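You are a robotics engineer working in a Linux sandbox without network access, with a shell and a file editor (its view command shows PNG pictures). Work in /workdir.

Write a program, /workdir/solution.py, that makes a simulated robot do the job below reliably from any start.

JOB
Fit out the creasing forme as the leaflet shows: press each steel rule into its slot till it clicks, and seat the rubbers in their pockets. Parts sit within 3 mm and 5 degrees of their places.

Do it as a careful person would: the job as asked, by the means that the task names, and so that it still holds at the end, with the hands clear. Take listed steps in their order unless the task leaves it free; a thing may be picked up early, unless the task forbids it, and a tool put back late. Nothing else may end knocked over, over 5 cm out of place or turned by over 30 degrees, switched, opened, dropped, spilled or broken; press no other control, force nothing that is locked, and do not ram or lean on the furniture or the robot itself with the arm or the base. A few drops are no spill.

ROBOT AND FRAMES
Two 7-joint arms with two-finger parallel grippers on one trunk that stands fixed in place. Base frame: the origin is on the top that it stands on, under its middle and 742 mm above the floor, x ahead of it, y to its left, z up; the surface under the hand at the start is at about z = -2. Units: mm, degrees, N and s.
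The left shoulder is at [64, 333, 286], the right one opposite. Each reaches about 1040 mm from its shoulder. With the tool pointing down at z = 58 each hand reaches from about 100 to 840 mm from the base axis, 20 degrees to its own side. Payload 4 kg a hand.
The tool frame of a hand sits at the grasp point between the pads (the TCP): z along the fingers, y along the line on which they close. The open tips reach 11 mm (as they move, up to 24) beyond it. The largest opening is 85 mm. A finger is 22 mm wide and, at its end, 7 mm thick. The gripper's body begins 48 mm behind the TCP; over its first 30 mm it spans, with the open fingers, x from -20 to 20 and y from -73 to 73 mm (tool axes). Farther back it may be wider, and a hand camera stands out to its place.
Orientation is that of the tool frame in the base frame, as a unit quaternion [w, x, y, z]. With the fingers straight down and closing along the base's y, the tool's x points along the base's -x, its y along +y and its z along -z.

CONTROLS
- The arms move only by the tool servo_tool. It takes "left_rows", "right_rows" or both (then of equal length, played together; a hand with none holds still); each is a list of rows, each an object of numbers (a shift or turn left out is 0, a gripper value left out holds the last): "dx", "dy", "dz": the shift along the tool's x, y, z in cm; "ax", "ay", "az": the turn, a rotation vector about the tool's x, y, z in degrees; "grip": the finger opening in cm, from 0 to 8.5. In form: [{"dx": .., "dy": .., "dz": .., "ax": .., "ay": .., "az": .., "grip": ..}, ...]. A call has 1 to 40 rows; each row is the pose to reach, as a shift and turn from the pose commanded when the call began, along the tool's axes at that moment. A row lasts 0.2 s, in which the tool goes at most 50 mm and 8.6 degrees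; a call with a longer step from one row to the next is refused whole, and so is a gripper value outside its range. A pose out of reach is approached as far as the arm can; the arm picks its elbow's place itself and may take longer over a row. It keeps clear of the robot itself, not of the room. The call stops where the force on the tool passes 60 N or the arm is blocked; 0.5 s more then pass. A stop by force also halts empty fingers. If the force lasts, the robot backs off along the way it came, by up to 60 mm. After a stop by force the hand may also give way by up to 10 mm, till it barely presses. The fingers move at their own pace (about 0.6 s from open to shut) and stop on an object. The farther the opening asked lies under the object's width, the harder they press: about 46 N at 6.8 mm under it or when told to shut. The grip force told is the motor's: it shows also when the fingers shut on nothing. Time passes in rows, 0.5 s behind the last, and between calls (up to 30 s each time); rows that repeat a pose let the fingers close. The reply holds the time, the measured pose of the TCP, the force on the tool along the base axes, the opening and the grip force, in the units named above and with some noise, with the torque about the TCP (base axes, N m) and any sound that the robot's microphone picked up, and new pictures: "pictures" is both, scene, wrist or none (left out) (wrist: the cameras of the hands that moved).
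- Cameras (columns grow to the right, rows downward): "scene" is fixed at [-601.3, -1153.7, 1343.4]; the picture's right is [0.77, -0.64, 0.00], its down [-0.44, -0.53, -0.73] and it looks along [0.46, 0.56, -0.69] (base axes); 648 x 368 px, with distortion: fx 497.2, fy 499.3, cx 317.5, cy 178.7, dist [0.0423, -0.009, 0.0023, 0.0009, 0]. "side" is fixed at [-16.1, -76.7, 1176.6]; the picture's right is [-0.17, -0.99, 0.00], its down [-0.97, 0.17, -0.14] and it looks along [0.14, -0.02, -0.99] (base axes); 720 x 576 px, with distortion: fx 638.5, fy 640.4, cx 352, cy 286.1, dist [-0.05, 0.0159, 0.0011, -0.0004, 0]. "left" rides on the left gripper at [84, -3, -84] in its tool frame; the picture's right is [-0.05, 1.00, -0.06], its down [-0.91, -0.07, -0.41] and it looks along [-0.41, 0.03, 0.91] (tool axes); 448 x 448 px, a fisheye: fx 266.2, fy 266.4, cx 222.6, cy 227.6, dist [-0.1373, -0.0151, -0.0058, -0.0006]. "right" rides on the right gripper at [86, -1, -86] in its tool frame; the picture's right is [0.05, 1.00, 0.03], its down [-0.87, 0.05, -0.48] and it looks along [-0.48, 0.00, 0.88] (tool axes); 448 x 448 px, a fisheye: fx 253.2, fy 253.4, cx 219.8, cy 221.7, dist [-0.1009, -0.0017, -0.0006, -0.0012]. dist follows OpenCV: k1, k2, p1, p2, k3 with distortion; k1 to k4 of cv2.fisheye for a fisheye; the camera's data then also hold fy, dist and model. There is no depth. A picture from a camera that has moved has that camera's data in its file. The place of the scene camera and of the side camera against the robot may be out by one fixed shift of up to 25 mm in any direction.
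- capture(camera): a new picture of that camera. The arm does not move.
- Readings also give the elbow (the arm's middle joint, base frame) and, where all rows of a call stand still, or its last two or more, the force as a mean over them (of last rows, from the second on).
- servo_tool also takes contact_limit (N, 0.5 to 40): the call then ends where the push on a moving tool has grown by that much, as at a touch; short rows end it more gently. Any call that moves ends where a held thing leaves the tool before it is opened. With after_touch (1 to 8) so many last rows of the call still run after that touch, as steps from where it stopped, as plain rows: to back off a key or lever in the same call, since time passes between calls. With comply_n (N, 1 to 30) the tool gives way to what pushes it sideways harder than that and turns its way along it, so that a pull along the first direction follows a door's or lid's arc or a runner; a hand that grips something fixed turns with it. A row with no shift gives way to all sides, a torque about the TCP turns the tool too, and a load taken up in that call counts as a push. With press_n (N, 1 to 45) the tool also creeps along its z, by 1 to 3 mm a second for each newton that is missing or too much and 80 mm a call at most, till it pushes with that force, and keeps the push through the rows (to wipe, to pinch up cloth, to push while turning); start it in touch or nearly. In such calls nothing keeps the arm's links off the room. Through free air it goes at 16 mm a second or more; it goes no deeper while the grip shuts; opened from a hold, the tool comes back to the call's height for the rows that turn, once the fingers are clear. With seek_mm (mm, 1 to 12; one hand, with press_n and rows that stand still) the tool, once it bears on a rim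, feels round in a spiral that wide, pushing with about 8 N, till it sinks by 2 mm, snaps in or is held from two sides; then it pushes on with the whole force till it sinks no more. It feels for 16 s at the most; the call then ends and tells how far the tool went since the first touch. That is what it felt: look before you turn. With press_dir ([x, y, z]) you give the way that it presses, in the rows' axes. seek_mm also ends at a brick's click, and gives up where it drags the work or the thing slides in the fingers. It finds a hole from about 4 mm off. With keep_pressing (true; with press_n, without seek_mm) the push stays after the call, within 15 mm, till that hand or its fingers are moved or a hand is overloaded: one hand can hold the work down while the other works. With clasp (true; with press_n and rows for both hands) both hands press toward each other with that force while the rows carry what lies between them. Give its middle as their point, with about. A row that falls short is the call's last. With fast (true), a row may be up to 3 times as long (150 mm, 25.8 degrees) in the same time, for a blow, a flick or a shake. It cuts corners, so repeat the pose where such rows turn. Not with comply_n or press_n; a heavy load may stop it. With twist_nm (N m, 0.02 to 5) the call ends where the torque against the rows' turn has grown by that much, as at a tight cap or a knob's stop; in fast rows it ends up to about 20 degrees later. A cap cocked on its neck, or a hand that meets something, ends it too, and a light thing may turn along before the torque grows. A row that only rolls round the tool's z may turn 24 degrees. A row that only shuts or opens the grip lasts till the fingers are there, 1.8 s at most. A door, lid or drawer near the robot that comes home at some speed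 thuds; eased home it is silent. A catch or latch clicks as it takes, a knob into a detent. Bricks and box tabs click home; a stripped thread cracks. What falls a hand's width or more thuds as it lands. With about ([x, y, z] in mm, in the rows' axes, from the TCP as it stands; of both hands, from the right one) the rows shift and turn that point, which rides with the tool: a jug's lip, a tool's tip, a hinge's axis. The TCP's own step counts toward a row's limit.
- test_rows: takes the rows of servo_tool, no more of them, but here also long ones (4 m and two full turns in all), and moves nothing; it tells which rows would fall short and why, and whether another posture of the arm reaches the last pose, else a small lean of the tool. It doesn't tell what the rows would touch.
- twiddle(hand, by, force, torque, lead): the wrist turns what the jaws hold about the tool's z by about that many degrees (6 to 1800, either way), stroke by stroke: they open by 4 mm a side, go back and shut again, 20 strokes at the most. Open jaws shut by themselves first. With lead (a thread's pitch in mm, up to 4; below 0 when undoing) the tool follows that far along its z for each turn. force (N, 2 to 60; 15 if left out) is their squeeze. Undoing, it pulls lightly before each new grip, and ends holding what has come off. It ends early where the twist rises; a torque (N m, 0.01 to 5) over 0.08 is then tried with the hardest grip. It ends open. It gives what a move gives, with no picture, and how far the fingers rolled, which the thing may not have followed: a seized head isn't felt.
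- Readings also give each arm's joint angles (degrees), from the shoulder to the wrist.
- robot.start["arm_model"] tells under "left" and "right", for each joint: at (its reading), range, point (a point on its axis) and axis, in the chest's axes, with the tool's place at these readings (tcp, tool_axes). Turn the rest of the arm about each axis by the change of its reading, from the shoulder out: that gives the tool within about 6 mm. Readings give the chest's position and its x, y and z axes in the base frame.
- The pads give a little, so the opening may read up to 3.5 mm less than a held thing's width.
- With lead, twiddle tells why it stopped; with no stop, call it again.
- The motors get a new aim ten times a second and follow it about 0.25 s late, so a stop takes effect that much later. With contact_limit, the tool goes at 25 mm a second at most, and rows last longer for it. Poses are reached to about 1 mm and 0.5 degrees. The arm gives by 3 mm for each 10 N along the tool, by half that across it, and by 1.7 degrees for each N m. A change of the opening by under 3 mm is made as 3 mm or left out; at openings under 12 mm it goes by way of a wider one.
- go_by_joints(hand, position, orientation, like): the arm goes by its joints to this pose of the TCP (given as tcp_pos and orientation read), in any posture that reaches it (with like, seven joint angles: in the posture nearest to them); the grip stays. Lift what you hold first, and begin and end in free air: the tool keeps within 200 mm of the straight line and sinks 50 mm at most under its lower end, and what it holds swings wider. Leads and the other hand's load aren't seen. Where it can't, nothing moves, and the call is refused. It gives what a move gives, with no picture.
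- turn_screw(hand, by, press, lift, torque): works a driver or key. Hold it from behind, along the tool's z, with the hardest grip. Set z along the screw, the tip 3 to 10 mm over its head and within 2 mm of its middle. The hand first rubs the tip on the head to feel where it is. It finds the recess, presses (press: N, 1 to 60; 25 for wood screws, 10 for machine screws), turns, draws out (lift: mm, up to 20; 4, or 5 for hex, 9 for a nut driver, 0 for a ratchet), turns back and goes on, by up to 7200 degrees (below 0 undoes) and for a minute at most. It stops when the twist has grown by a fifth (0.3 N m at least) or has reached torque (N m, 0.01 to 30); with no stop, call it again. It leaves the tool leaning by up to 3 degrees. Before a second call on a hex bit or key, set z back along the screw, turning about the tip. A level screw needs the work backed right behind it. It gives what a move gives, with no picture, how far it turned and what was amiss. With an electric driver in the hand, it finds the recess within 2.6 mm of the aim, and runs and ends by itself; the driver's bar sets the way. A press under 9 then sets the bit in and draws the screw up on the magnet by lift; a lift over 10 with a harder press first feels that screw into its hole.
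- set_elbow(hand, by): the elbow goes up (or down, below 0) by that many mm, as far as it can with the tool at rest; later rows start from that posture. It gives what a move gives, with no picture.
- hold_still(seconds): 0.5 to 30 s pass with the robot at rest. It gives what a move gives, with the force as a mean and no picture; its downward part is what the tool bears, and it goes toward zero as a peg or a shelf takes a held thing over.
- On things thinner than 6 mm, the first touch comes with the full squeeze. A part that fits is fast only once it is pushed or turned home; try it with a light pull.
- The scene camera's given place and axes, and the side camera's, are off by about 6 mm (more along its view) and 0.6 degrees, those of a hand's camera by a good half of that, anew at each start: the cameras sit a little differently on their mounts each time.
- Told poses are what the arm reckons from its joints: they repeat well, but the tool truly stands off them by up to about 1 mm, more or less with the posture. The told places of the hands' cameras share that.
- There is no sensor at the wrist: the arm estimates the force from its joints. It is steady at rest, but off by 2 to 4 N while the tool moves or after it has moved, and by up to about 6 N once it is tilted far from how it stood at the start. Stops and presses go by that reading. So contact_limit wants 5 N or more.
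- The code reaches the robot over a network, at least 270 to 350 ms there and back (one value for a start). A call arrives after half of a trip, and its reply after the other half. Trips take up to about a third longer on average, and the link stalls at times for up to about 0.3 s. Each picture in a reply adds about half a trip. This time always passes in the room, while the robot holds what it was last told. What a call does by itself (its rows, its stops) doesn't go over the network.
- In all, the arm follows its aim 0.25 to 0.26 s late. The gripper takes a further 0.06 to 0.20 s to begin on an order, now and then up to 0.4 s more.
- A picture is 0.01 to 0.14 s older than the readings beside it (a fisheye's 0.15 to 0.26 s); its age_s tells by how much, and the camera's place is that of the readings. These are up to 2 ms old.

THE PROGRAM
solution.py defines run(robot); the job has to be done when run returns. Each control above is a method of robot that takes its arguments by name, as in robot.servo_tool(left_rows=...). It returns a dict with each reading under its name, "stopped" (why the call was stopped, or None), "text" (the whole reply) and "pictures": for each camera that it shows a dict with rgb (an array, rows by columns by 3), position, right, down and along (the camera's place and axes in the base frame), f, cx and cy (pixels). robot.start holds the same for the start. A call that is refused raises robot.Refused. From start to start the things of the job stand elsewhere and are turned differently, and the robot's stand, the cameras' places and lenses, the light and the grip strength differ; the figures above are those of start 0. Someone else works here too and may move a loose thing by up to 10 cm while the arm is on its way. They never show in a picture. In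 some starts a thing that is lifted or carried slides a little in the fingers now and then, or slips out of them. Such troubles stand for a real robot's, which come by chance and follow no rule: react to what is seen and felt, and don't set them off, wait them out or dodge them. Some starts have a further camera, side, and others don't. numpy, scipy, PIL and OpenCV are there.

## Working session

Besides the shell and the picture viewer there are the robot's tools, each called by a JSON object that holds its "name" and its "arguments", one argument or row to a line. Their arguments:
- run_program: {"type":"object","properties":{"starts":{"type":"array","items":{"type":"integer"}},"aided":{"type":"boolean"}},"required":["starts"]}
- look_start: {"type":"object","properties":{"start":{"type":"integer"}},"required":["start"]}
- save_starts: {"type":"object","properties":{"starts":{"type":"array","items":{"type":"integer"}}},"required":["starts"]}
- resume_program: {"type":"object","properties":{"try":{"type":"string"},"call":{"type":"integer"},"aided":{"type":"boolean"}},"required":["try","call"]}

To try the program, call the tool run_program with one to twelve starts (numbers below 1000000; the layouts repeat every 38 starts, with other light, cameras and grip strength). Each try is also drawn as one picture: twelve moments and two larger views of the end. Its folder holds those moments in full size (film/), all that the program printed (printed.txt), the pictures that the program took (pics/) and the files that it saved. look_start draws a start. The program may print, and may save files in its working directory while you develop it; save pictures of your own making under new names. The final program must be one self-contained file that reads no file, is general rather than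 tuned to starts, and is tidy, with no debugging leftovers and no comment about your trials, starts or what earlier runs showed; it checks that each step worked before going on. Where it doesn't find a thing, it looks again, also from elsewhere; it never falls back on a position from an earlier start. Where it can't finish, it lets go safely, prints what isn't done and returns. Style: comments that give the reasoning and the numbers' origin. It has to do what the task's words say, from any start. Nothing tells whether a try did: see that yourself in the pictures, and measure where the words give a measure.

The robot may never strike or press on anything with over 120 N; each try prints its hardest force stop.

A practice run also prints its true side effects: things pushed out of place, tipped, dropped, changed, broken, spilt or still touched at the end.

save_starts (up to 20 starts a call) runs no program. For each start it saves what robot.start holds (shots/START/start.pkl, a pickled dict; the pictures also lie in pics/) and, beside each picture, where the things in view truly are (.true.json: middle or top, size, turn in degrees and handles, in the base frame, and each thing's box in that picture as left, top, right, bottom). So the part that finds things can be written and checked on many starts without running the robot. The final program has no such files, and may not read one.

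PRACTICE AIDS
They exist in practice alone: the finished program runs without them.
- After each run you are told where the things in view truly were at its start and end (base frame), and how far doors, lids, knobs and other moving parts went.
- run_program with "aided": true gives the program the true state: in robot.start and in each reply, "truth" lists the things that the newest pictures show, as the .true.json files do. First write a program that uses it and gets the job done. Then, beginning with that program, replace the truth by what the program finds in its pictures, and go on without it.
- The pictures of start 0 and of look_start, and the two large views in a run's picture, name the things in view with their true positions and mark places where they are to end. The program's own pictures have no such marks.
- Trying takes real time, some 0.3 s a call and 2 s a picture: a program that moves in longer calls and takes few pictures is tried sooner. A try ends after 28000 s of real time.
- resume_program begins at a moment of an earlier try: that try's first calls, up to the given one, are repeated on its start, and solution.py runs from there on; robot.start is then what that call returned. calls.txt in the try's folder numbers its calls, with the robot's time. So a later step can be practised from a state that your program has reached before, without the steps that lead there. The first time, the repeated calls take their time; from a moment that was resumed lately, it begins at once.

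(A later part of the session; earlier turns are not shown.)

```bash
cd /workdir && cat src/h_job.py
```

```text
# ---------------------------------------------------------------- the job

SETBACKS = 12  # so many tries may go amiss in one step of the leaflet


class Job:
    def __init__(self, robot):
        self.robot, self.cell = robot, Cell(robot)
        self.arm = None  # the one that last dealt with the present part
        self.tried = []  # every pick so far: (the part's place, arm, grip)

    def tries_at(self, part):
        return [(arm, grip) for place, arm, grip in self.tried if norm(place - part.centre) < 8]

    def penalty(self, part, arm, grip):
        """Steers away from what has failed with a part that is still at the same place."""
        return sum((old_arm is arm) * (0.5 + (old.yaw == grip.yaw) + 0.5 * (old.pitch == grip.pitch))
                   for old_arm, old in self.tries_at(part))

    def take(self, offer, arm, grip, joints):
        """Looks at a part once more from right above it, grips it and lifts it."""
        cell, self.arm = self.cell, arm
        debug("PLAN", grip.kind, arm.side, offer.part.centre, offer.part.axes[2], grip.quarter, grip.yaw, grip.pitch, grip.picking[0], grip.opening)
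        found_here_again = bool(self.tries_at(offer.part))
        self.tried.append((offer.part.centre, arm, grip))
        cell.make_room_for(arm)
        arm.grip(grip.opening)
        arm.travel(joints)
        # Should anything go amiss from here on, the thing has to be found anew.
        del cell.sighted[offer.thing]
        known = offer.thing.moved((arm.forme.table - cell.forme.table) * UP)
        seen = refit(arm.look(), known, cell.screens(arm.forme)) or (found_here_again and known)
        if not seen:
            raise Trouble("a part isn't where it was")
        part = racked_rules(seen)[offer.slot[1]] if offer.slot else seen
        position, axes = grip.pose(part, True)
        out = UP - axes[2, 1] * axes[:, 1]  # upwards in the plane of the pads
        arm.settle(position + (grip.depth + 8) * out, axes, contact_limit=10)
        if grip.pinch:
            # Tips that stand on the support span the rule's thickness, whatever the camera said.
            if arm.touch(position - 6 * out, axes):
                position = position + ((arm.position - position) @ axes[:, 2] - part.size[1]) * axes[:, 2]
        else:
            arm.settle(position, axes, 3, contact_limit=10)
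        if offer.slot:
            cell.emptied.add(offer.slot)
        arm.grip(grip.width - 4.5)  # on a rule's faces this is the hardest grip
        if not arm.holds or abs(arm.opening - grip.width) > 2.5:
            raise Trouble("the fingers missed a part")
        if offer.slot:
            cell.record(arm, seen)
        # The pads centre the part; along them it stays as the hand happened to stand.
        error = (arm.position - position) @ axes * [1, 0, 1]
        grip.holding = grip.holding[0] + grip.holding[1] @ error, grip.holding[1]
        for height, step in ((14, 3), (HOVER, 10)):
            if arm.move(position + height * UP, axes, step)["stopped"] or not arm.holds:
                raise Trouble("a part slipped as it was lifted")

    def hand_over(self, giver, held):
        """Passes a rule that was picked up flat or upside down to the other hand, by its top edge."""
        taker = self.cell.arms[OTHER[giver.side]]
        if not taker.forme:
            raise Trouble("it takes both hands to right a rule")
        grip, gives, takes = plan_hand_over(self.cell, giver, held, taker)
        taker.grip(grip.opening)
        giver.travel(gives)
        taker.travel(takes)
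        position, axes = grip.pose(held.part_in(giver))
        waiting = taker.position
        try:
            taker.settle(position - 25 * axes[:, 2], axes, contact_limit=10)
            taker.settle(position, axes, 3, contact_limit=10)
            taker.grip(0)
        finally:
            if not taker.holds:
                taker.move(waiting)
                self.cell.make_room_for(giver)
        if not taker.holds:
            raise Trouble("the other hand missed a rule")
        self.arm = taker
        giver.grip(held.opening)
        giver.move(giver.position - 100 * giver.axes[:, 2], step=10)
        self.cell.make_room_for(taker)
        return taker, grip

    def press_home(self, arm):
        """Pushes on a rule, no harder than it takes to click."""
        for force in (20, 32, 45):
            if not arm.clicked:
                arm.press(force)
        arm.ease()

    def put(self, arm, grip):
        """Carries a part to the easiest free seat, feels it in and presses it home."""
        cell, kind = self.cell, grip.kind
        found = arm.holds and easiest_seat(cell, arm, grip)
        if not found:
            raise Trouble("a part can't be brought to a seat")
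        _, joints, seat, flip = found
        arm.travel(joints)
        # The arm's own error changes with its posture, so the forme is measured again from here.
        forme = arm.forme.fitted(arm.look(), [0.4, 0.4, 0.01, 0.1, 1e-4], (2, 1.5), cell.filled)
        home = forme.seated(kind, seat)
        debug("SEAT", seat, home.centre - arm.forme.seated(kind, seat).centre)
        position, axes = grip.pose(home.moved(0, flip).rolled(grip.quarter))
        depth = forme.scale * (SLOT_DEPTH if kind in RULES else POCKET_DEPTH)
        arm.settle(position + (depth + 6) * UP, axes, contact_limit=10)
        arm.clicked = False
        arm.touch(position - 3 * UP, axes)
        # A part may have slid down in the fingers, so sinking also tells that it has gone in.
        first = proud = arm.position[2] - position[2]
        for width in (4, 8):
            if arm.holds and proud > 0.45 * depth and first - proud < 0.5 * depth:
                arm.press(12, seek_mm=width)
                proud = arm.position[2] - position[2]
        debug("SHORT", kind, first, proud, (arm.position - position) @ axes)
        entered = proud < 0.7 * depth or first - proud > 0.5 * depth
        if not arm.holds or kind in RULES and not entered:
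            raise Trouble("a part didn't get into its seat")
        if kind in RULES:
            self.press_home(arm)
        else:
            arm.press(12)
            arm.ease()
        arm.grip(grip.width + (12 if kind in RULES else 5))
        arm.move(arm.position + 15 * UP, step=4)
        arm.move(position + HOVER * UP, axes, 10)
        if kind in RULES and not arm.clicked:
            self.press_on_edge(arm, home.moved(0, flip), grip)
        if kind in RULES and not arm.clicked:
            cell.record(arm, home.rolled(180))
            raise Trouble("a rule doesn't click, so it is taken to be upside down")
        if not entered:
            raise Trouble("a rubber wasn't felt to sink into its pocket")
        cell.filled[seat] = home

    def press_on_edge(self, arm, rule, grip):
        """A rule may slide up between the pads under the push; one finger's end on it can't slip."""
        arm.grip(0)
        top = np.r_[rule.centre[:2], rule.top]
        position, axes = tips_at(top + 3 * rule.axes[:, 1], rule.yaw + grip.yaw, grip.pitch)
        arm.settle(position + 12 * UP, axes, contact_limit=10)
        if arm.touch(position - 4 * UP, axes):
            self.press_home(arm)
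        arm.move(position + HOVER * UP, axes, 10)

    def drag(self, part):
        """Draws a loose part that no grip fits into the open, under the shut fingertips."""
        cell, neighbours = self.cell, self.cell.neighbours(part)
        shift, lying = plan_drag(cell, part), part.resting()
        debug("DRAG", part.centre, part.axes[2], shift)
        top = part.centre + UP / max(abs(lying.axes[2]) / lying.size * 2)
        poses = [(pitch / 10, tips_at(top, part.yaw + yaw, pitch)) for yaw in range(0, 360, 45) for pitch in (0, 20, 45)]
        choices = [(cost + crowding((position + UP, axes), 0, neighbours), position, axes)
                   for cost, (position, axes) in poses]
        arms = [arm for arm in cell.ready_arms(top)
                if any(np.isfinite(choice[0]) and reach_for(arm, choice[1:], 0) for choice in choices)]
        if not arms:
            raise Trouble("a part is out of reach")
        arm = self.arm = arms[0]
        cell.make_room_for(arm)
        arm.grip(0)
        position, axes = arm.go_easiest(choices, HOVER)
        del cell.sighted[part]
        arm.settle(position + 12 * UP, axes, contact_limit=10)
        if arm.touch(position - 10 * UP, axes):
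            arm.move(arm.position + 1.15 * shift, axes, 3, **arm.pushing(6))  # the part lags a little
            arm.ease()
        arm.back_off()
        cell.search(part.kind, arm.position)

    def fit_one(self, kind):
        cell = self.cell
        debug_state(cell)
        offers = cell.offers(kind)
        # What has fallen on the forme goes first, as it may cover a seat.
        offers = [offer for offer in offers if cell.forme.boxes()[0].hides(
            offer.part.centre, offer.part.centre - 50 * UP)] or offers
        plans = [(plan_pick(cell, offer.part, self.penalty), offer) for offer in offers]
        plans = [(plan, offer) for plan, offer in plans if plan]
        if not plans:
            if offers[0].slot:
                raise Trouble("no hand can take a rule from its rack")
            return self.drag(offers[0].part)
        # The most awkward part goes while it has the most seats to choose from.
        (_, arm, grip, joints), offer = max(plans, key=lambda choice: choice[0][0] - 3 * choice[0][1].parked)
        self.take(offer, arm, grip, joints)
        if not grip.serves_seat:
            arm, grip = self.hand_over(arm, grip)
        self.put(arm, grip)

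    def let_go(self):
        """Sets down whatever a hand still holds, and takes the hands clear of the work."""
        for arm in self.cell.arms.values():
            if arm.parked:
                continue
            if arm.holds:
                arm.move(np.r_[arm.position[:2], self.cell.forme.table], step=3, contact_limit=6)
                arm.grip(arm.opening + 8)
            arm.back_off()

    def do_step(self, kind):
        """Fits all parts of one kind. After a setback, the part is looked for and tried again."""
        cell = self.cell
        cell.search(kind)
        for _ in range(len(SEATS[kind]) + SETBACKS):
            if not cell.free_seats(kind):
                return
            if not cell.offers(kind):
                cell.search(kind)
            if not cell.offers(kind):
                raise Trouble(f"a {NAME[kind]} can't be found")
            self.arm = None
            try:
                self.fit_one(kind)
            except (Trouble, self.robot.Refused) as trouble:
                print(f"Setback with a {NAME[kind]}: {trouble}")
                near = self.arm and self.arm.position + 25 * self.arm.axes[:, 2]
                self.let_go()
                cell.search(kind, near)
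        if cell.free_seats(kind):
            raise Trouble(f"too many setbacks with a {NAME[kind]}")

    def fit_all(self):
        """The leaflet's steps in their order; rubbers aren't clicked in, so they are measured."""
        self.cell.survey()
        for _ in range(len(SEATS) + 4):
            kinds = [kind for kind in RULES + RUBBERS if self.cell.free_seats(kind)]
            if not kinds:
                return
            self.do_step(kinds[0])
            if kinds[0] in RUBBERS:
                self.cell.inspect_rubbers()


def run(robot):
  try:  # debug
    job = Job(robot)
    try:
        job.fit_all()
    except (Trouble, robot.Refused) as trouble:
        print(f"Stopped: {trouble}.")
        job.let_go()
    left = [f"{len(job.cell.free_seats(kind))} x {NAME[kind]}" for kind in SEATS if job.cell.free_seats(kind)]
    print("Not done: " + ", ".join(left) if left else "All rules are clicked in and all rubbers seated.")
  finally: debug_dump(robot)  # debug
```

```bash
cd /workdir && cat src/f_cell.py src/g_plan.py
```

```text
# ---------------------------------------------------------------- knowing the bench

# Where the left hand looks from 450 mm up; the right one does so in mirror image.
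FIRST_LOOKS = [(360, 380), (130, 150), (470, 60)]
FURTHER_LOOKS = [(700, 330), (780, 60), (200, 520), (520, 540), (300, 200), (560, 200), (40, 60)]

# A waiting part, the thing that tells its place (its rack, or itself) and its slot in that rack.
Offer = collections.namedtuple("Offer", "part thing slot")


class Cell:
    """What is known of the bench, and the looking and feeling that find it out."""

    def __init__(self, robot):
        self.robot = robot
        self.arms = {side: Arm(robot, side, self) for side in MIRROR}
        self.forme = self.leaflet = None
        self.sighted = {}  # each rack or loose rubber: (how often it was seen, how coarsely at best)
        self.emptied = set()  # racks' slots that hold no rule any more
        self.filled = {}  # each finished seat: its part

    def tall_things(self):
        """Until the leaflet is found, it may stand anywhere ahead."""
        if self.leaflet is None:
            return [Box([950, 0, 0], np.eye(3), [1400, 3000, 600])]
        return self.leaflet + [Box([0, 0, self.forme.table - 50], np.eye(3), [4000, 4000, 100])]

    def low_things(self):
        """A slab over all that lies on the bench: racked and seated rules end 33 mm above it."""
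        return Box([0, 0, self.forme.table if self.forme else 5], np.eye(3), [4000, 4000, 66])

    def things(self, kind):
        """Those of a kind that were seen from two places or more, the surest first."""
        seen = [box for box in self.sighted if box.kind == kind and self.sighted[box][0] > 1]
        count = 1 if kind in RACK_SIZE else len(self.free_seats(kind))
        return sorted(seen, key=lambda box: -self.sighted[box][0])[:count]

    def free_seats(self, kind):
        return [seat for seat in SEATS[kind] if seat not in self.filled]

    def racks(self):
        return [rack for name in RACK_SIZE for rack in self.things(name)]

    def rack_slots(self, kind):
        return [Offer(rule, rack, (rack.kind, number)) for rack in self.racks()
                for number, rule in enumerate(racked_rules(rack)) if rule.kind == kind]

    def offers(self, kind):
        """The parts of a kind that wait to be fitted."""
        racked = [offer for offer in self.rack_slots(kind) if offer.slot not in self.emptied]
        return [Offer(part, part, None) for part in self.things(kind)] + racked

    def lacks(self, kind):
        return len(self.offers(kind)) < len(self.free_seats(kind))

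    def screens(self, forme):
        """The known things that may hide a part from a camera."""
        return self.leaflet + forme.boxes() + list(self.filled.values())

    def neighbours(self, part):
        """All that a hand at this part could meet."""
        boxes = self.screens(self.forme) + self.racks() + FIXTURES
        boxes += [offer.part for kind in SEATS for offer in self.offers(kind)
                  if norm(offer.part.centre - part.centre) > 5]
        return [box for box in boxes if box.distance(part.centre) < 200] + self.tall_things()[-1:]

    def record(self, arm, box, coarseness=0.0, votes=9):
        """Adds a sighting, by default a close and sure one. The finest one gives the pose."""
        box = box.moved((self.forme.table - arm.forme.table) * UP)
        for old in [old for old in self.sighted if old.kind == box.kind]:
            if norm(old.centre - box.centre) < 11:
                old_votes, old_coarseness = self.sighted.pop(old)
                votes += old_votes
                if old_coarseness < coarseness:
                    box, coarseness = old, old_coarseness
        self.sighted[box] = votes, coarseness

    def take_in(self, arm, views, finders=(spot_racks, spot_rubbers)):
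        for view, finder in itertools.product(views, finders):
            for box, share in finder(view, arm.forme, self.screens(arm.forme)):
                self.record(arm, box, view.grain(box.centre, box.axes.T[:2]).max() / share ** 3, 1)

    def make_room_for(self, arm):
        other = self.arms[OTHER[arm.side]]
        if not other.parked:
            other.travel(PARKED)
            other.parked = True

    def look_at(self, arm, point, distance, yaws=range(0, 360, 45), pitches=(15, 30, 45, 0, -15)):
        """A picture with the point in its free upper part; at a pitch of 15 it is from right above."""
        self.make_room_for(arm)
        sight = np.array([84, 0, -84]) + distance * np.array([-0.26, 0, 0.97])
        turns = [(abs(pitch - pitches[0]) / 15, tool_axes(yaw, pitch)) for yaw in yaws for pitch in pitches]
        try:
            arm.go_easiest([(cost, point - axes @ sight, axes) for cost, axes in turns])
        except (Trouble, self.robot.Refused) as trouble:
            debug("no view", point, trouble)
            return []
        if arm.opening < 80:
            arm.grip(85)
        return [arm.look()]

    def look_round(self, spot, distance):
        """An arm and its pictures of a spot: from above, and from aside in two directions."""
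        point = np.r_[spot[:2], self.forme.table + 15]
        for arm in self.ready_arms(point):
            views = self.look_at(arm, point, distance)
            if views:
                outwards = yaw_of(point - SHOULDER @ MIRROR[arm.side])
                for yaws in (np.array([45, 25, 70, -135]), np.array([-45, -25, -70, 135])):
                    views += self.look_at(arm, point, distance, outwards + yaws, (45, -15))
            if len(views) > 1:
                return arm, views
        return None, []

    def look_over(self, arm, places):
        return [view for x, y in places
                for view in self.look_at(arm, np.array([x, y, 0.0]) @ MIRROR[arm.side], 450)]

    def feel_height(self, arm, spots):
        """Touches one of the spots with shut fingertips and gives its height."""
        arm.grip(0)
        position, axes = arm.go_easiest([(pitch / 5, *tips_at(spot, yaw, pitch)) for spot in spots
                                         for yaw in range(0, 360, 45) for pitch in (0, 20, 40)], 65)
        arm.move(position + 12 * UP, axes)
        if not arm.touch(position - 12 * UP, axes):
            raise Trouble("the fingers don't meet the forme")
        height = spots[0][2] + arm.position[2] - position[2]
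        arm.move(position + 75 * UP, axes)
        return height

    def tune(self, arm, views):
        """Calibrates a hand's camera on the forme; cameras are poor at height, so that is felt."""
        outwards = yaw_of(self.forme.origin - SHOULDER @ MIRROR[arm.side])
        for y, distance, yaw, pitch in ((60, 230, -110, 0), (-60, 200, 0, 0), (0, 260, 0, 35), (0, 200, 110, 0)):
            views += self.look_at(arm, self.forme.point(0, y), distance, outwards + yaw + np.array([0, -20, 20]),
                                  pitch + np.array([0, 15, -15, -50]))
        seen = calibrate(views, self.forme, 8)[1]
        height = self.feel_height(arm, [seen.point(-88, 60), seen.point(88, -40)])
        arm.mount, arm.forme = calibrate(views, Forme(np.r_[seen.pose[:2], height, seen.pose[3:]]), 0.01)
        debug("FORME", arm.side, arm.forme.pose, arm.forme.scale, height - seen.pose[2])

    def survey(self):
        """Finds forme and leaflet from high up, calibrates both hands, and notes the parts."""
        fixed = [View(picture) for name, picture in self.robot.start["pictures"].items() if name not in MIRROR]
        views = {side: [] for side in MIRROR}
        for arm in self.arms.values():
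            arm.move(np.r_[arm.position[:2], max(arm.position[2], 400)], step=40)
        for places in (FIRST_LOOKS, FURTHER_LOOKS):
            for side, arm in self.arms.items():
                if arm.forme:
                    continue
                views[side] += self.look_over(arm, places)
                if self.leaflet is None:
                    fits = [(len(forme.measure(view, 1.5)[0]), forme) for view in views[side] + fixed
                            for forme in [spot_forme(view)] if forme]
                    self.forme = max(fits, key=lambda fit: fit[0], default=(0, None))[1]
                    self.leaflet = self.forme and find_leaflet(views[side] + fixed, self.forme)
                if self.leaflet is None:
                    continue
                try:
                    self.tune(arm, views[side])
                except (Trouble, self.robot.Refused) as trouble:
                    print(f"The {side} hand isn't ready yet: {trouble}")
                    arm.back_off()
                    continue
                if len(self.ready_arms()) == 1:
                    self.forme = arm.forme
                views[side] = [view.correct(arm.mount) for view in views[side]]
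                self.leaflet = find_leaflet(views[side], arm.forme) or self.leaflet
                self.take_in(arm, views[side])
        if not self.ready_arms():
            raise Trouble("the forme and its leaflet weren't found")

    def ready_arms(self, near=None):
        arms = [arm for arm in self.arms.values() if arm.forme]
        return arms if near is None else sorted(
            arms, key=lambda arm: abs(norm((near - SHOULDER @ MIRROR[arm.side])[:2]) - 420) + 100 * arm.parked)

    def note_rubber(self, arm, rubber):
        """A rubber that was seen closely is either done, well within the job's limits, or loose."""
        for seat in self.free_seats(rubber.kind):
            home = arm.forme.seated(rubber.kind, seat)
            askew = np.degrees(np.arccos(abs(np.diag(home.axes.T @ rubber.axes)).min().clip(0, 1)))
            if norm(rubber.centre - home.centre) < 8: debug("SEATED", seat, home.local(rubber.centre), askew)
            if norm(rubber.centre - home.centre) < 2 and askew < 4:
                self.filled[seat] = home
                return
        self.record(arm, rubber)

    def look_for_rubber(self, kind, spot, may_follow=True):
        """How a rubber lies shows only in pictures centred on it, so one further off is followed."""
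        arm, views = self.look_round(spot, 200)
        if not views:
            return
        known = [Box(box.centre, box.axes, box.size + 5)
                 for box in [*self.things(kind), *self.filled.values()] if box.kind == kind]
        screens = self.screens(arm.forme) + self.racks()
        for rubber in fallen_rubbers(views, arm.forme, kind, screens, known + self.leaflet):
            if not self.lacks(kind):
                return
            if may_follow and norm((rubber.centre - spot)[:2]) > 40:
                self.look_for_rubber(kind, rubber.centre, False)
            else:
                self.note_rubber(arm, rubber)

    def look_for_rule(self, kind, spot):
        """A rule may have dropped back into its rack or into the forme; else it lies somewhere."""
        arm, views = self.look_round(spot, 220)
        if not views:
            return
        self.take_in(arm, views, [spot_racks])
        self.emptied -= {offer.slot for offer in self.rack_slots(kind) if stands(views, offer.part)}
        for seat in self.free_seats(kind):
            rule = arm.forme.seated(kind, seat).moved(UP)  # not clicked in, it stands up to 2 mm proud
            if self.lacks(kind) and stands(views, rule):
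                self.record(arm, rule)
        rule = self.lacks(kind) and fallen_rule(views, arm.forme, kind, spot)
        if rule:
            self.record(arm, rule)

    def search(self, kind, near=None):
        """Looks from more and more places, first round a spot, until no part of a kind is missing."""
        look_closely = self.look_for_rule if kind in RULES else self.look_for_rubber
        ring = [np.zeros(3)] + [150 * heading(yaw) for yaw in (0, 120, 240, 60, 180, 300)]
        for offset in ring if near is not None else []:
            if self.lacks(kind):
                look_closely(kind, near + offset)
        for arm, place in itertools.product(self.ready_arms(near), FURTHER_LOOKS + FIRST_LOOKS):
            if self.lacks(kind):
                self.take_in(arm, self.look_over(arm, [place]))
        spots = [rack.centre for rack in self.racks()]
        for spot in spots + [self.forme.point(0, 70), self.forme.point(0, -70)]:
            if self.lacks(kind):
                look_closely(kind, spot)

    def inspect_rubbers(self):
        """Measures the seated rubbers; one that is out of place counts as not done again."""
        arm, views = self.look_round(self.forme.origin, 250)
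        for seat, part in list(self.filled.items()) if views else []:
            if part.kind in RUBBERS:
                del self.filled[seat]
                home = arm.forme.seated(part.kind, seat)
                rubber, share = fit_outline(views, home, self.screens(arm.forme), (4, 2, 2), True)
                debug("INSPECT", seat, share, home.local(rubber.centre), turn_of(home.axes.T @ rubber.axes))
                if share > 0.6 and norm(rubber.centre - home.centre) < 2:
                    self.note_rubber(arm, rubber.levelled())
                self.search(part.kind, home.centre)


# ---------------------------------------------------------------- choosing a grip

HOVER = 60.0  # lifts a part's foot well over all that lies on the bench


class Grip:
    """One way to hold a part, coming from the side that a roll by `quarter` degrees brings up.

    At a yaw of 90 or 270 degrees the hand takes the part by its ends.
    """

    def __init__(self, part, quarter, yaw, pitch, roll, shift, slack):
        self.kind, self.size, self.quarter, self.yaw, self.pitch = part.kind, part.size, quarter, yaw, pitch
        side = Box(np.zeros(3), np.eye(3), part.size).rolled(quarter)
        self.width, breadth = side.size[[0, 1] if yaw % 180 else [1, 0]]
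        self.opening = self.width + slack
        self.serves_seat = quarter == 0 or part.kind in RUBBERS
        self.pinch = quarter % 180 != 0  # of a flat rule's edges, which is done by touch
        # The tips stay 3 mm over the board when the part is home; a tumbled rubber needs half of that.
        sunk = (SLOT_DEPTH if part.kind in RULES else POCKET_DEPTH) / SIZE[part.kind][2]
        self.depth = 0 if self.pinch else part.size[2] * (1 - sunk) - (3 if abs(part.axes[2, 2]) > 0.7 else 1.5)
        point = (side.size[2] / 2 - self.depth) * UP + shift * heading(yaw)
        # A rolled hand rights the part between its pads as it lifts it.
        self.picking, self.holding = (tuple(side.axes @ value for value in tips_at(point, yaw, pitch, lean, self.width))
                                      for lean in (roll, 0))
        shares = np.linspace(-0.475, 0.475, 20)
        face = (shares[:, None, None] * breadth * heading(yaw) + shares[:, None] * side.size[2] * UP) @ side.axes.T
        x, _, z = np.moveaxis((face - self.holding[0]) @ self.holding[1], -1, 0)
        area = np.mean((abs(x) < 11) & (z < tip_reach(self.width) + 3 * self.pinch)) * breadth * side.size[2]
        # Little of the pads on the part is a weak hold, a lean towards the camera spoils its view,
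        # and a roll twists the part where it stands.
        self.cost = ((120 / area if area > 18 else np.inf) + max(pitch / 18, -pitch / 9) + abs(shift) / 8
                     + abs(roll) / (2 if part.kind in RULES else 4) + 1.5 * (slack < 8))

    def pose(self, part, picking=False):
        """The tool's pose for a pose of the part."""
        position, axes = self.picking if picking else self.holding
        return part.centre + part.axes @ position, part.axes @ axes

    def part_in(self, arm):
        """The part's pose where an arm holds it."""
        axes = arm.axes @ self.holding[1].T
        return Box(arm.position - axes @ self.holding[0], axes, self.size, self.kind)


def crowding(pose, opening, neighbours):
    """A cost for how near fingers and hand come to other things; endless if they would touch."""
    fingers = clearance(finger_balls(opening), *pose, neighbours)
    hand = fingers > 0.3 and clearance(hand_balls(opening), *pose, neighbours)
    return np.inf if hand < 2 else max(0.0, 2.5 - fingers) * 1.5 + max(0.0, 1 - hand / 8)


def ways_to_grip(part):
    """Rows of quarter, yaw, pitch, roll, shift along the pads, and slack of the opening."""
    pitches, length = (0, 10, 20, 30, 45, -10, -20, -30), part.size[0]
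    if part.kind in RUBBERS:
        # A rubber on its side is righted on its way: the hand leans one way first, then the other.
        quarters = [quarter for quarter in (0, 180) if part.rolled(quarter).axes[2, 2] > -0.3]
        shifts = (length / 2 - 3) * np.array([0, 0.5, -0.5, 1, -1])
        return [*itertools.product(quarters, (0, 180), (*pitches, 60), (0, 10, -10, 20, -20), shifts, (12, 6)),
                *itertools.product(quarters, (90, 270), (*pitches, 60, 70), [0], (0, 3, -3, 6, -6, 10, -10), (12, 6))]
    quarter = max((0, 90, 180, 270), key=lambda angle: part.rolled(angle).axes[2, 2])
    if quarter % 180 == 0:
        return itertools.product([quarter], (0, 180), pitches, (0, 3, -3, 6, -6, 9, -9, 13, -13), [0], [12])
    # A flat rule is pinched by its ends or near one of them, which leaves its middle to the other hand.
    end = length / 2 + 11 - min(20, 0.28 * length)
    return [*itertools.product([quarter], (0, 180), [0], [0], (end, -end), (10, 6)),
            *itertools.product([quarter], (90, 270) if length < 72 else (), [0], [0], (0, 5, -5), (10, 6))]


def grips_for(part, ways, neighbours):
    """The grips for which there is room where the part is, as (cost, grip), cheapest first."""
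    grips = [grip for grip in (Grip(part, *way) for way in ways) if np.isfinite(grip.cost)]
    rated = [(grip.cost + crowding(grip.pose(part, True), grip.opening, neighbours), grip) for grip in grips]
    return sorted((choice for choice in rated if np.isfinite(choice[0])), key=lambda choice: choice[0])


def reach_for(arm, pose, opening):
    """(Cost, joints) to hover over a pose and go down to it, or None."""
    return arm.posture_for([pose[0] + HOVER * UP, pose[0]], pose[1], opening)


def easiest_seat(cell, arm, grip):
    """For a part in this grip: (cost, joints over the seat, seat, half turn or none), or None."""
    choices = []
    for seat in cell.free_seats(grip.kind):
        home = arm.forme.seated(grip.kind, seat)
        # A loose part on the forme is taken first, so it is the one in the hand by then.
        neighbours = [box for box in cell.neighbours(home) if box not in cell.things(grip.kind)]
        for flip in (0, 180):
            pose = grip.pose(home.moved(0, flip).rolled(grip.quarter))
            cost = crowding(pose, grip.width + 5, neighbours)
            found = np.isfinite(cost) and reach_for(arm, pose, grip.opening)
            if found:
                choices.append((cost + found[0], found[1], seat, flip))
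    return min(choices, key=lambda choice: choice[0], default=None)


def plan_pick(cell, part, penalty):
    """The easiest (cost, arm, grip, joints over the part) that leads on to a free seat, or None."""
    best = None
    grips = grips_for(part, ways_to_grip(part), cell.neighbours(part))
    for (cost, grip), arm in itertools.product(grips, cell.ready_arms()):
        bound = best[0] - 0.5 if best else np.inf
        cost += 0.5 * arm.parked + penalty(part, arm, grip)
        pick = cost < bound and reach_for(arm, grip.pose(part, True), grip.opening)
        put = pick and cost + pick[0] < bound and (easiest_seat(cell, arm, grip) if grip.serves_seat else [0])
        if put and cost + pick[0] + put[0] < bound + 0.5:
            best = cost + pick[0] + put[0], arm, grip, pick[1]
    return best


def plan_hand_over(cell, giver, held, taker):
    """The taker's grip on a rule, the giver's joints, and the taker's 12 cm short of the rule."""
    rule, best = held.part_in(giver), (np.inf, None, None, None)
    ways = itertools.product([0], (0, 180), (0, 30), [0], (0, 7, -7), [12])
    fingers_and_palm, tried = giver.screens(), set()
    for cost, grip in grips_for(rule, ways, fingers_and_palm):
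        seat = (grip.yaw, grip.pitch) not in tried and easiest_seat(cell, taker, grip)
        tried.add((grip.yaw, grip.pitch))
        position, axes = grip.pose(rule)
        offset, turned = (position - giver.position) @ giver.axes, giver.axes.T @ axes
        # Both hands reach these low places between the shoulders in many directions.
        for axes, place in itertools.product(Rotation.random(300, random_state=0).as_matrix() if seat else [],
                                             np.array([[300, 0, 130], [380, 0, 170], [330, 0, 260]])):
            if max(axes[2, 2], (axes @ turned)[2, 2]) > 0.2:
                continue
            at, other = place + axes @ offset, axes @ turned
            gives = giver.posture_for([place, place - 100 * axes[:, 2]], axes, held.opening)
            takes = gives and taker.posture_for([at - 120 * other[:, 2], at], other, grip.opening)
            total = cost + seat[0] + gives[0] + takes[0] + place[2] / 100 if takes else np.inf
            if total < best[0] and taker.room_around(takes[1], hand_balls(14), body(giver.side, gives[1])) > 0:
                best = total, grip, gives[1], takes[1]
    debug("HAND-OVER", best[0], best[1] and (best[1].yaw, best[1].pitch, best[1].holding[0]), best[2:])
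    if best[1] is None:
        raise Trouble("the hands find no way to pass a rule")
    return best[1:]


def plan_drag(cell, part):
    """The shift that takes a part into the open soonest, if possible without leaving its support."""
    lying, neighbours = part.resting(), cell.neighbours(part)
    foot = np.r_[part.centre[:2], 2 * part.centre[2] - part.top]
    rim = [(x, y, 0) for x in np.linspace(-0.5, 0.5, 9) for y in (-0.5, 0, 0.5)]
    rim = foot + 3 * UP + (rim * lying.size) @ lying.axes.T * [1, 1, 0]
    walls = [box for box in neighbours if box.top > foot[2] + 3] + cell.leaflet
    choices = []
    for yaw, length in itertools.product(range(0, 360, 30), (20, 35, 55, 85, 120)):
        shift = length * heading(part.yaw + yaw)
        path = rim + np.linspace(0, shift, length // 2)[:, None]
        room = np.min([wall.distance(path) for wall in walls], (0, 2))
        blocked = room.min() < min(room[0], 2) - 1
        falls = min(box.distance(foot + shift) for box in neighbours) > 4
        nearer = norm(foot - cell.forme.origin) - norm(foot + shift - cell.forme.origin)
        choices.append((20 * blocked + 2 * falls + length / 60 - min(room[-1], 25) / 4 - nearer / 100, shift))
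    return min(choices, key=lambda choice: choice[0])[1]
```

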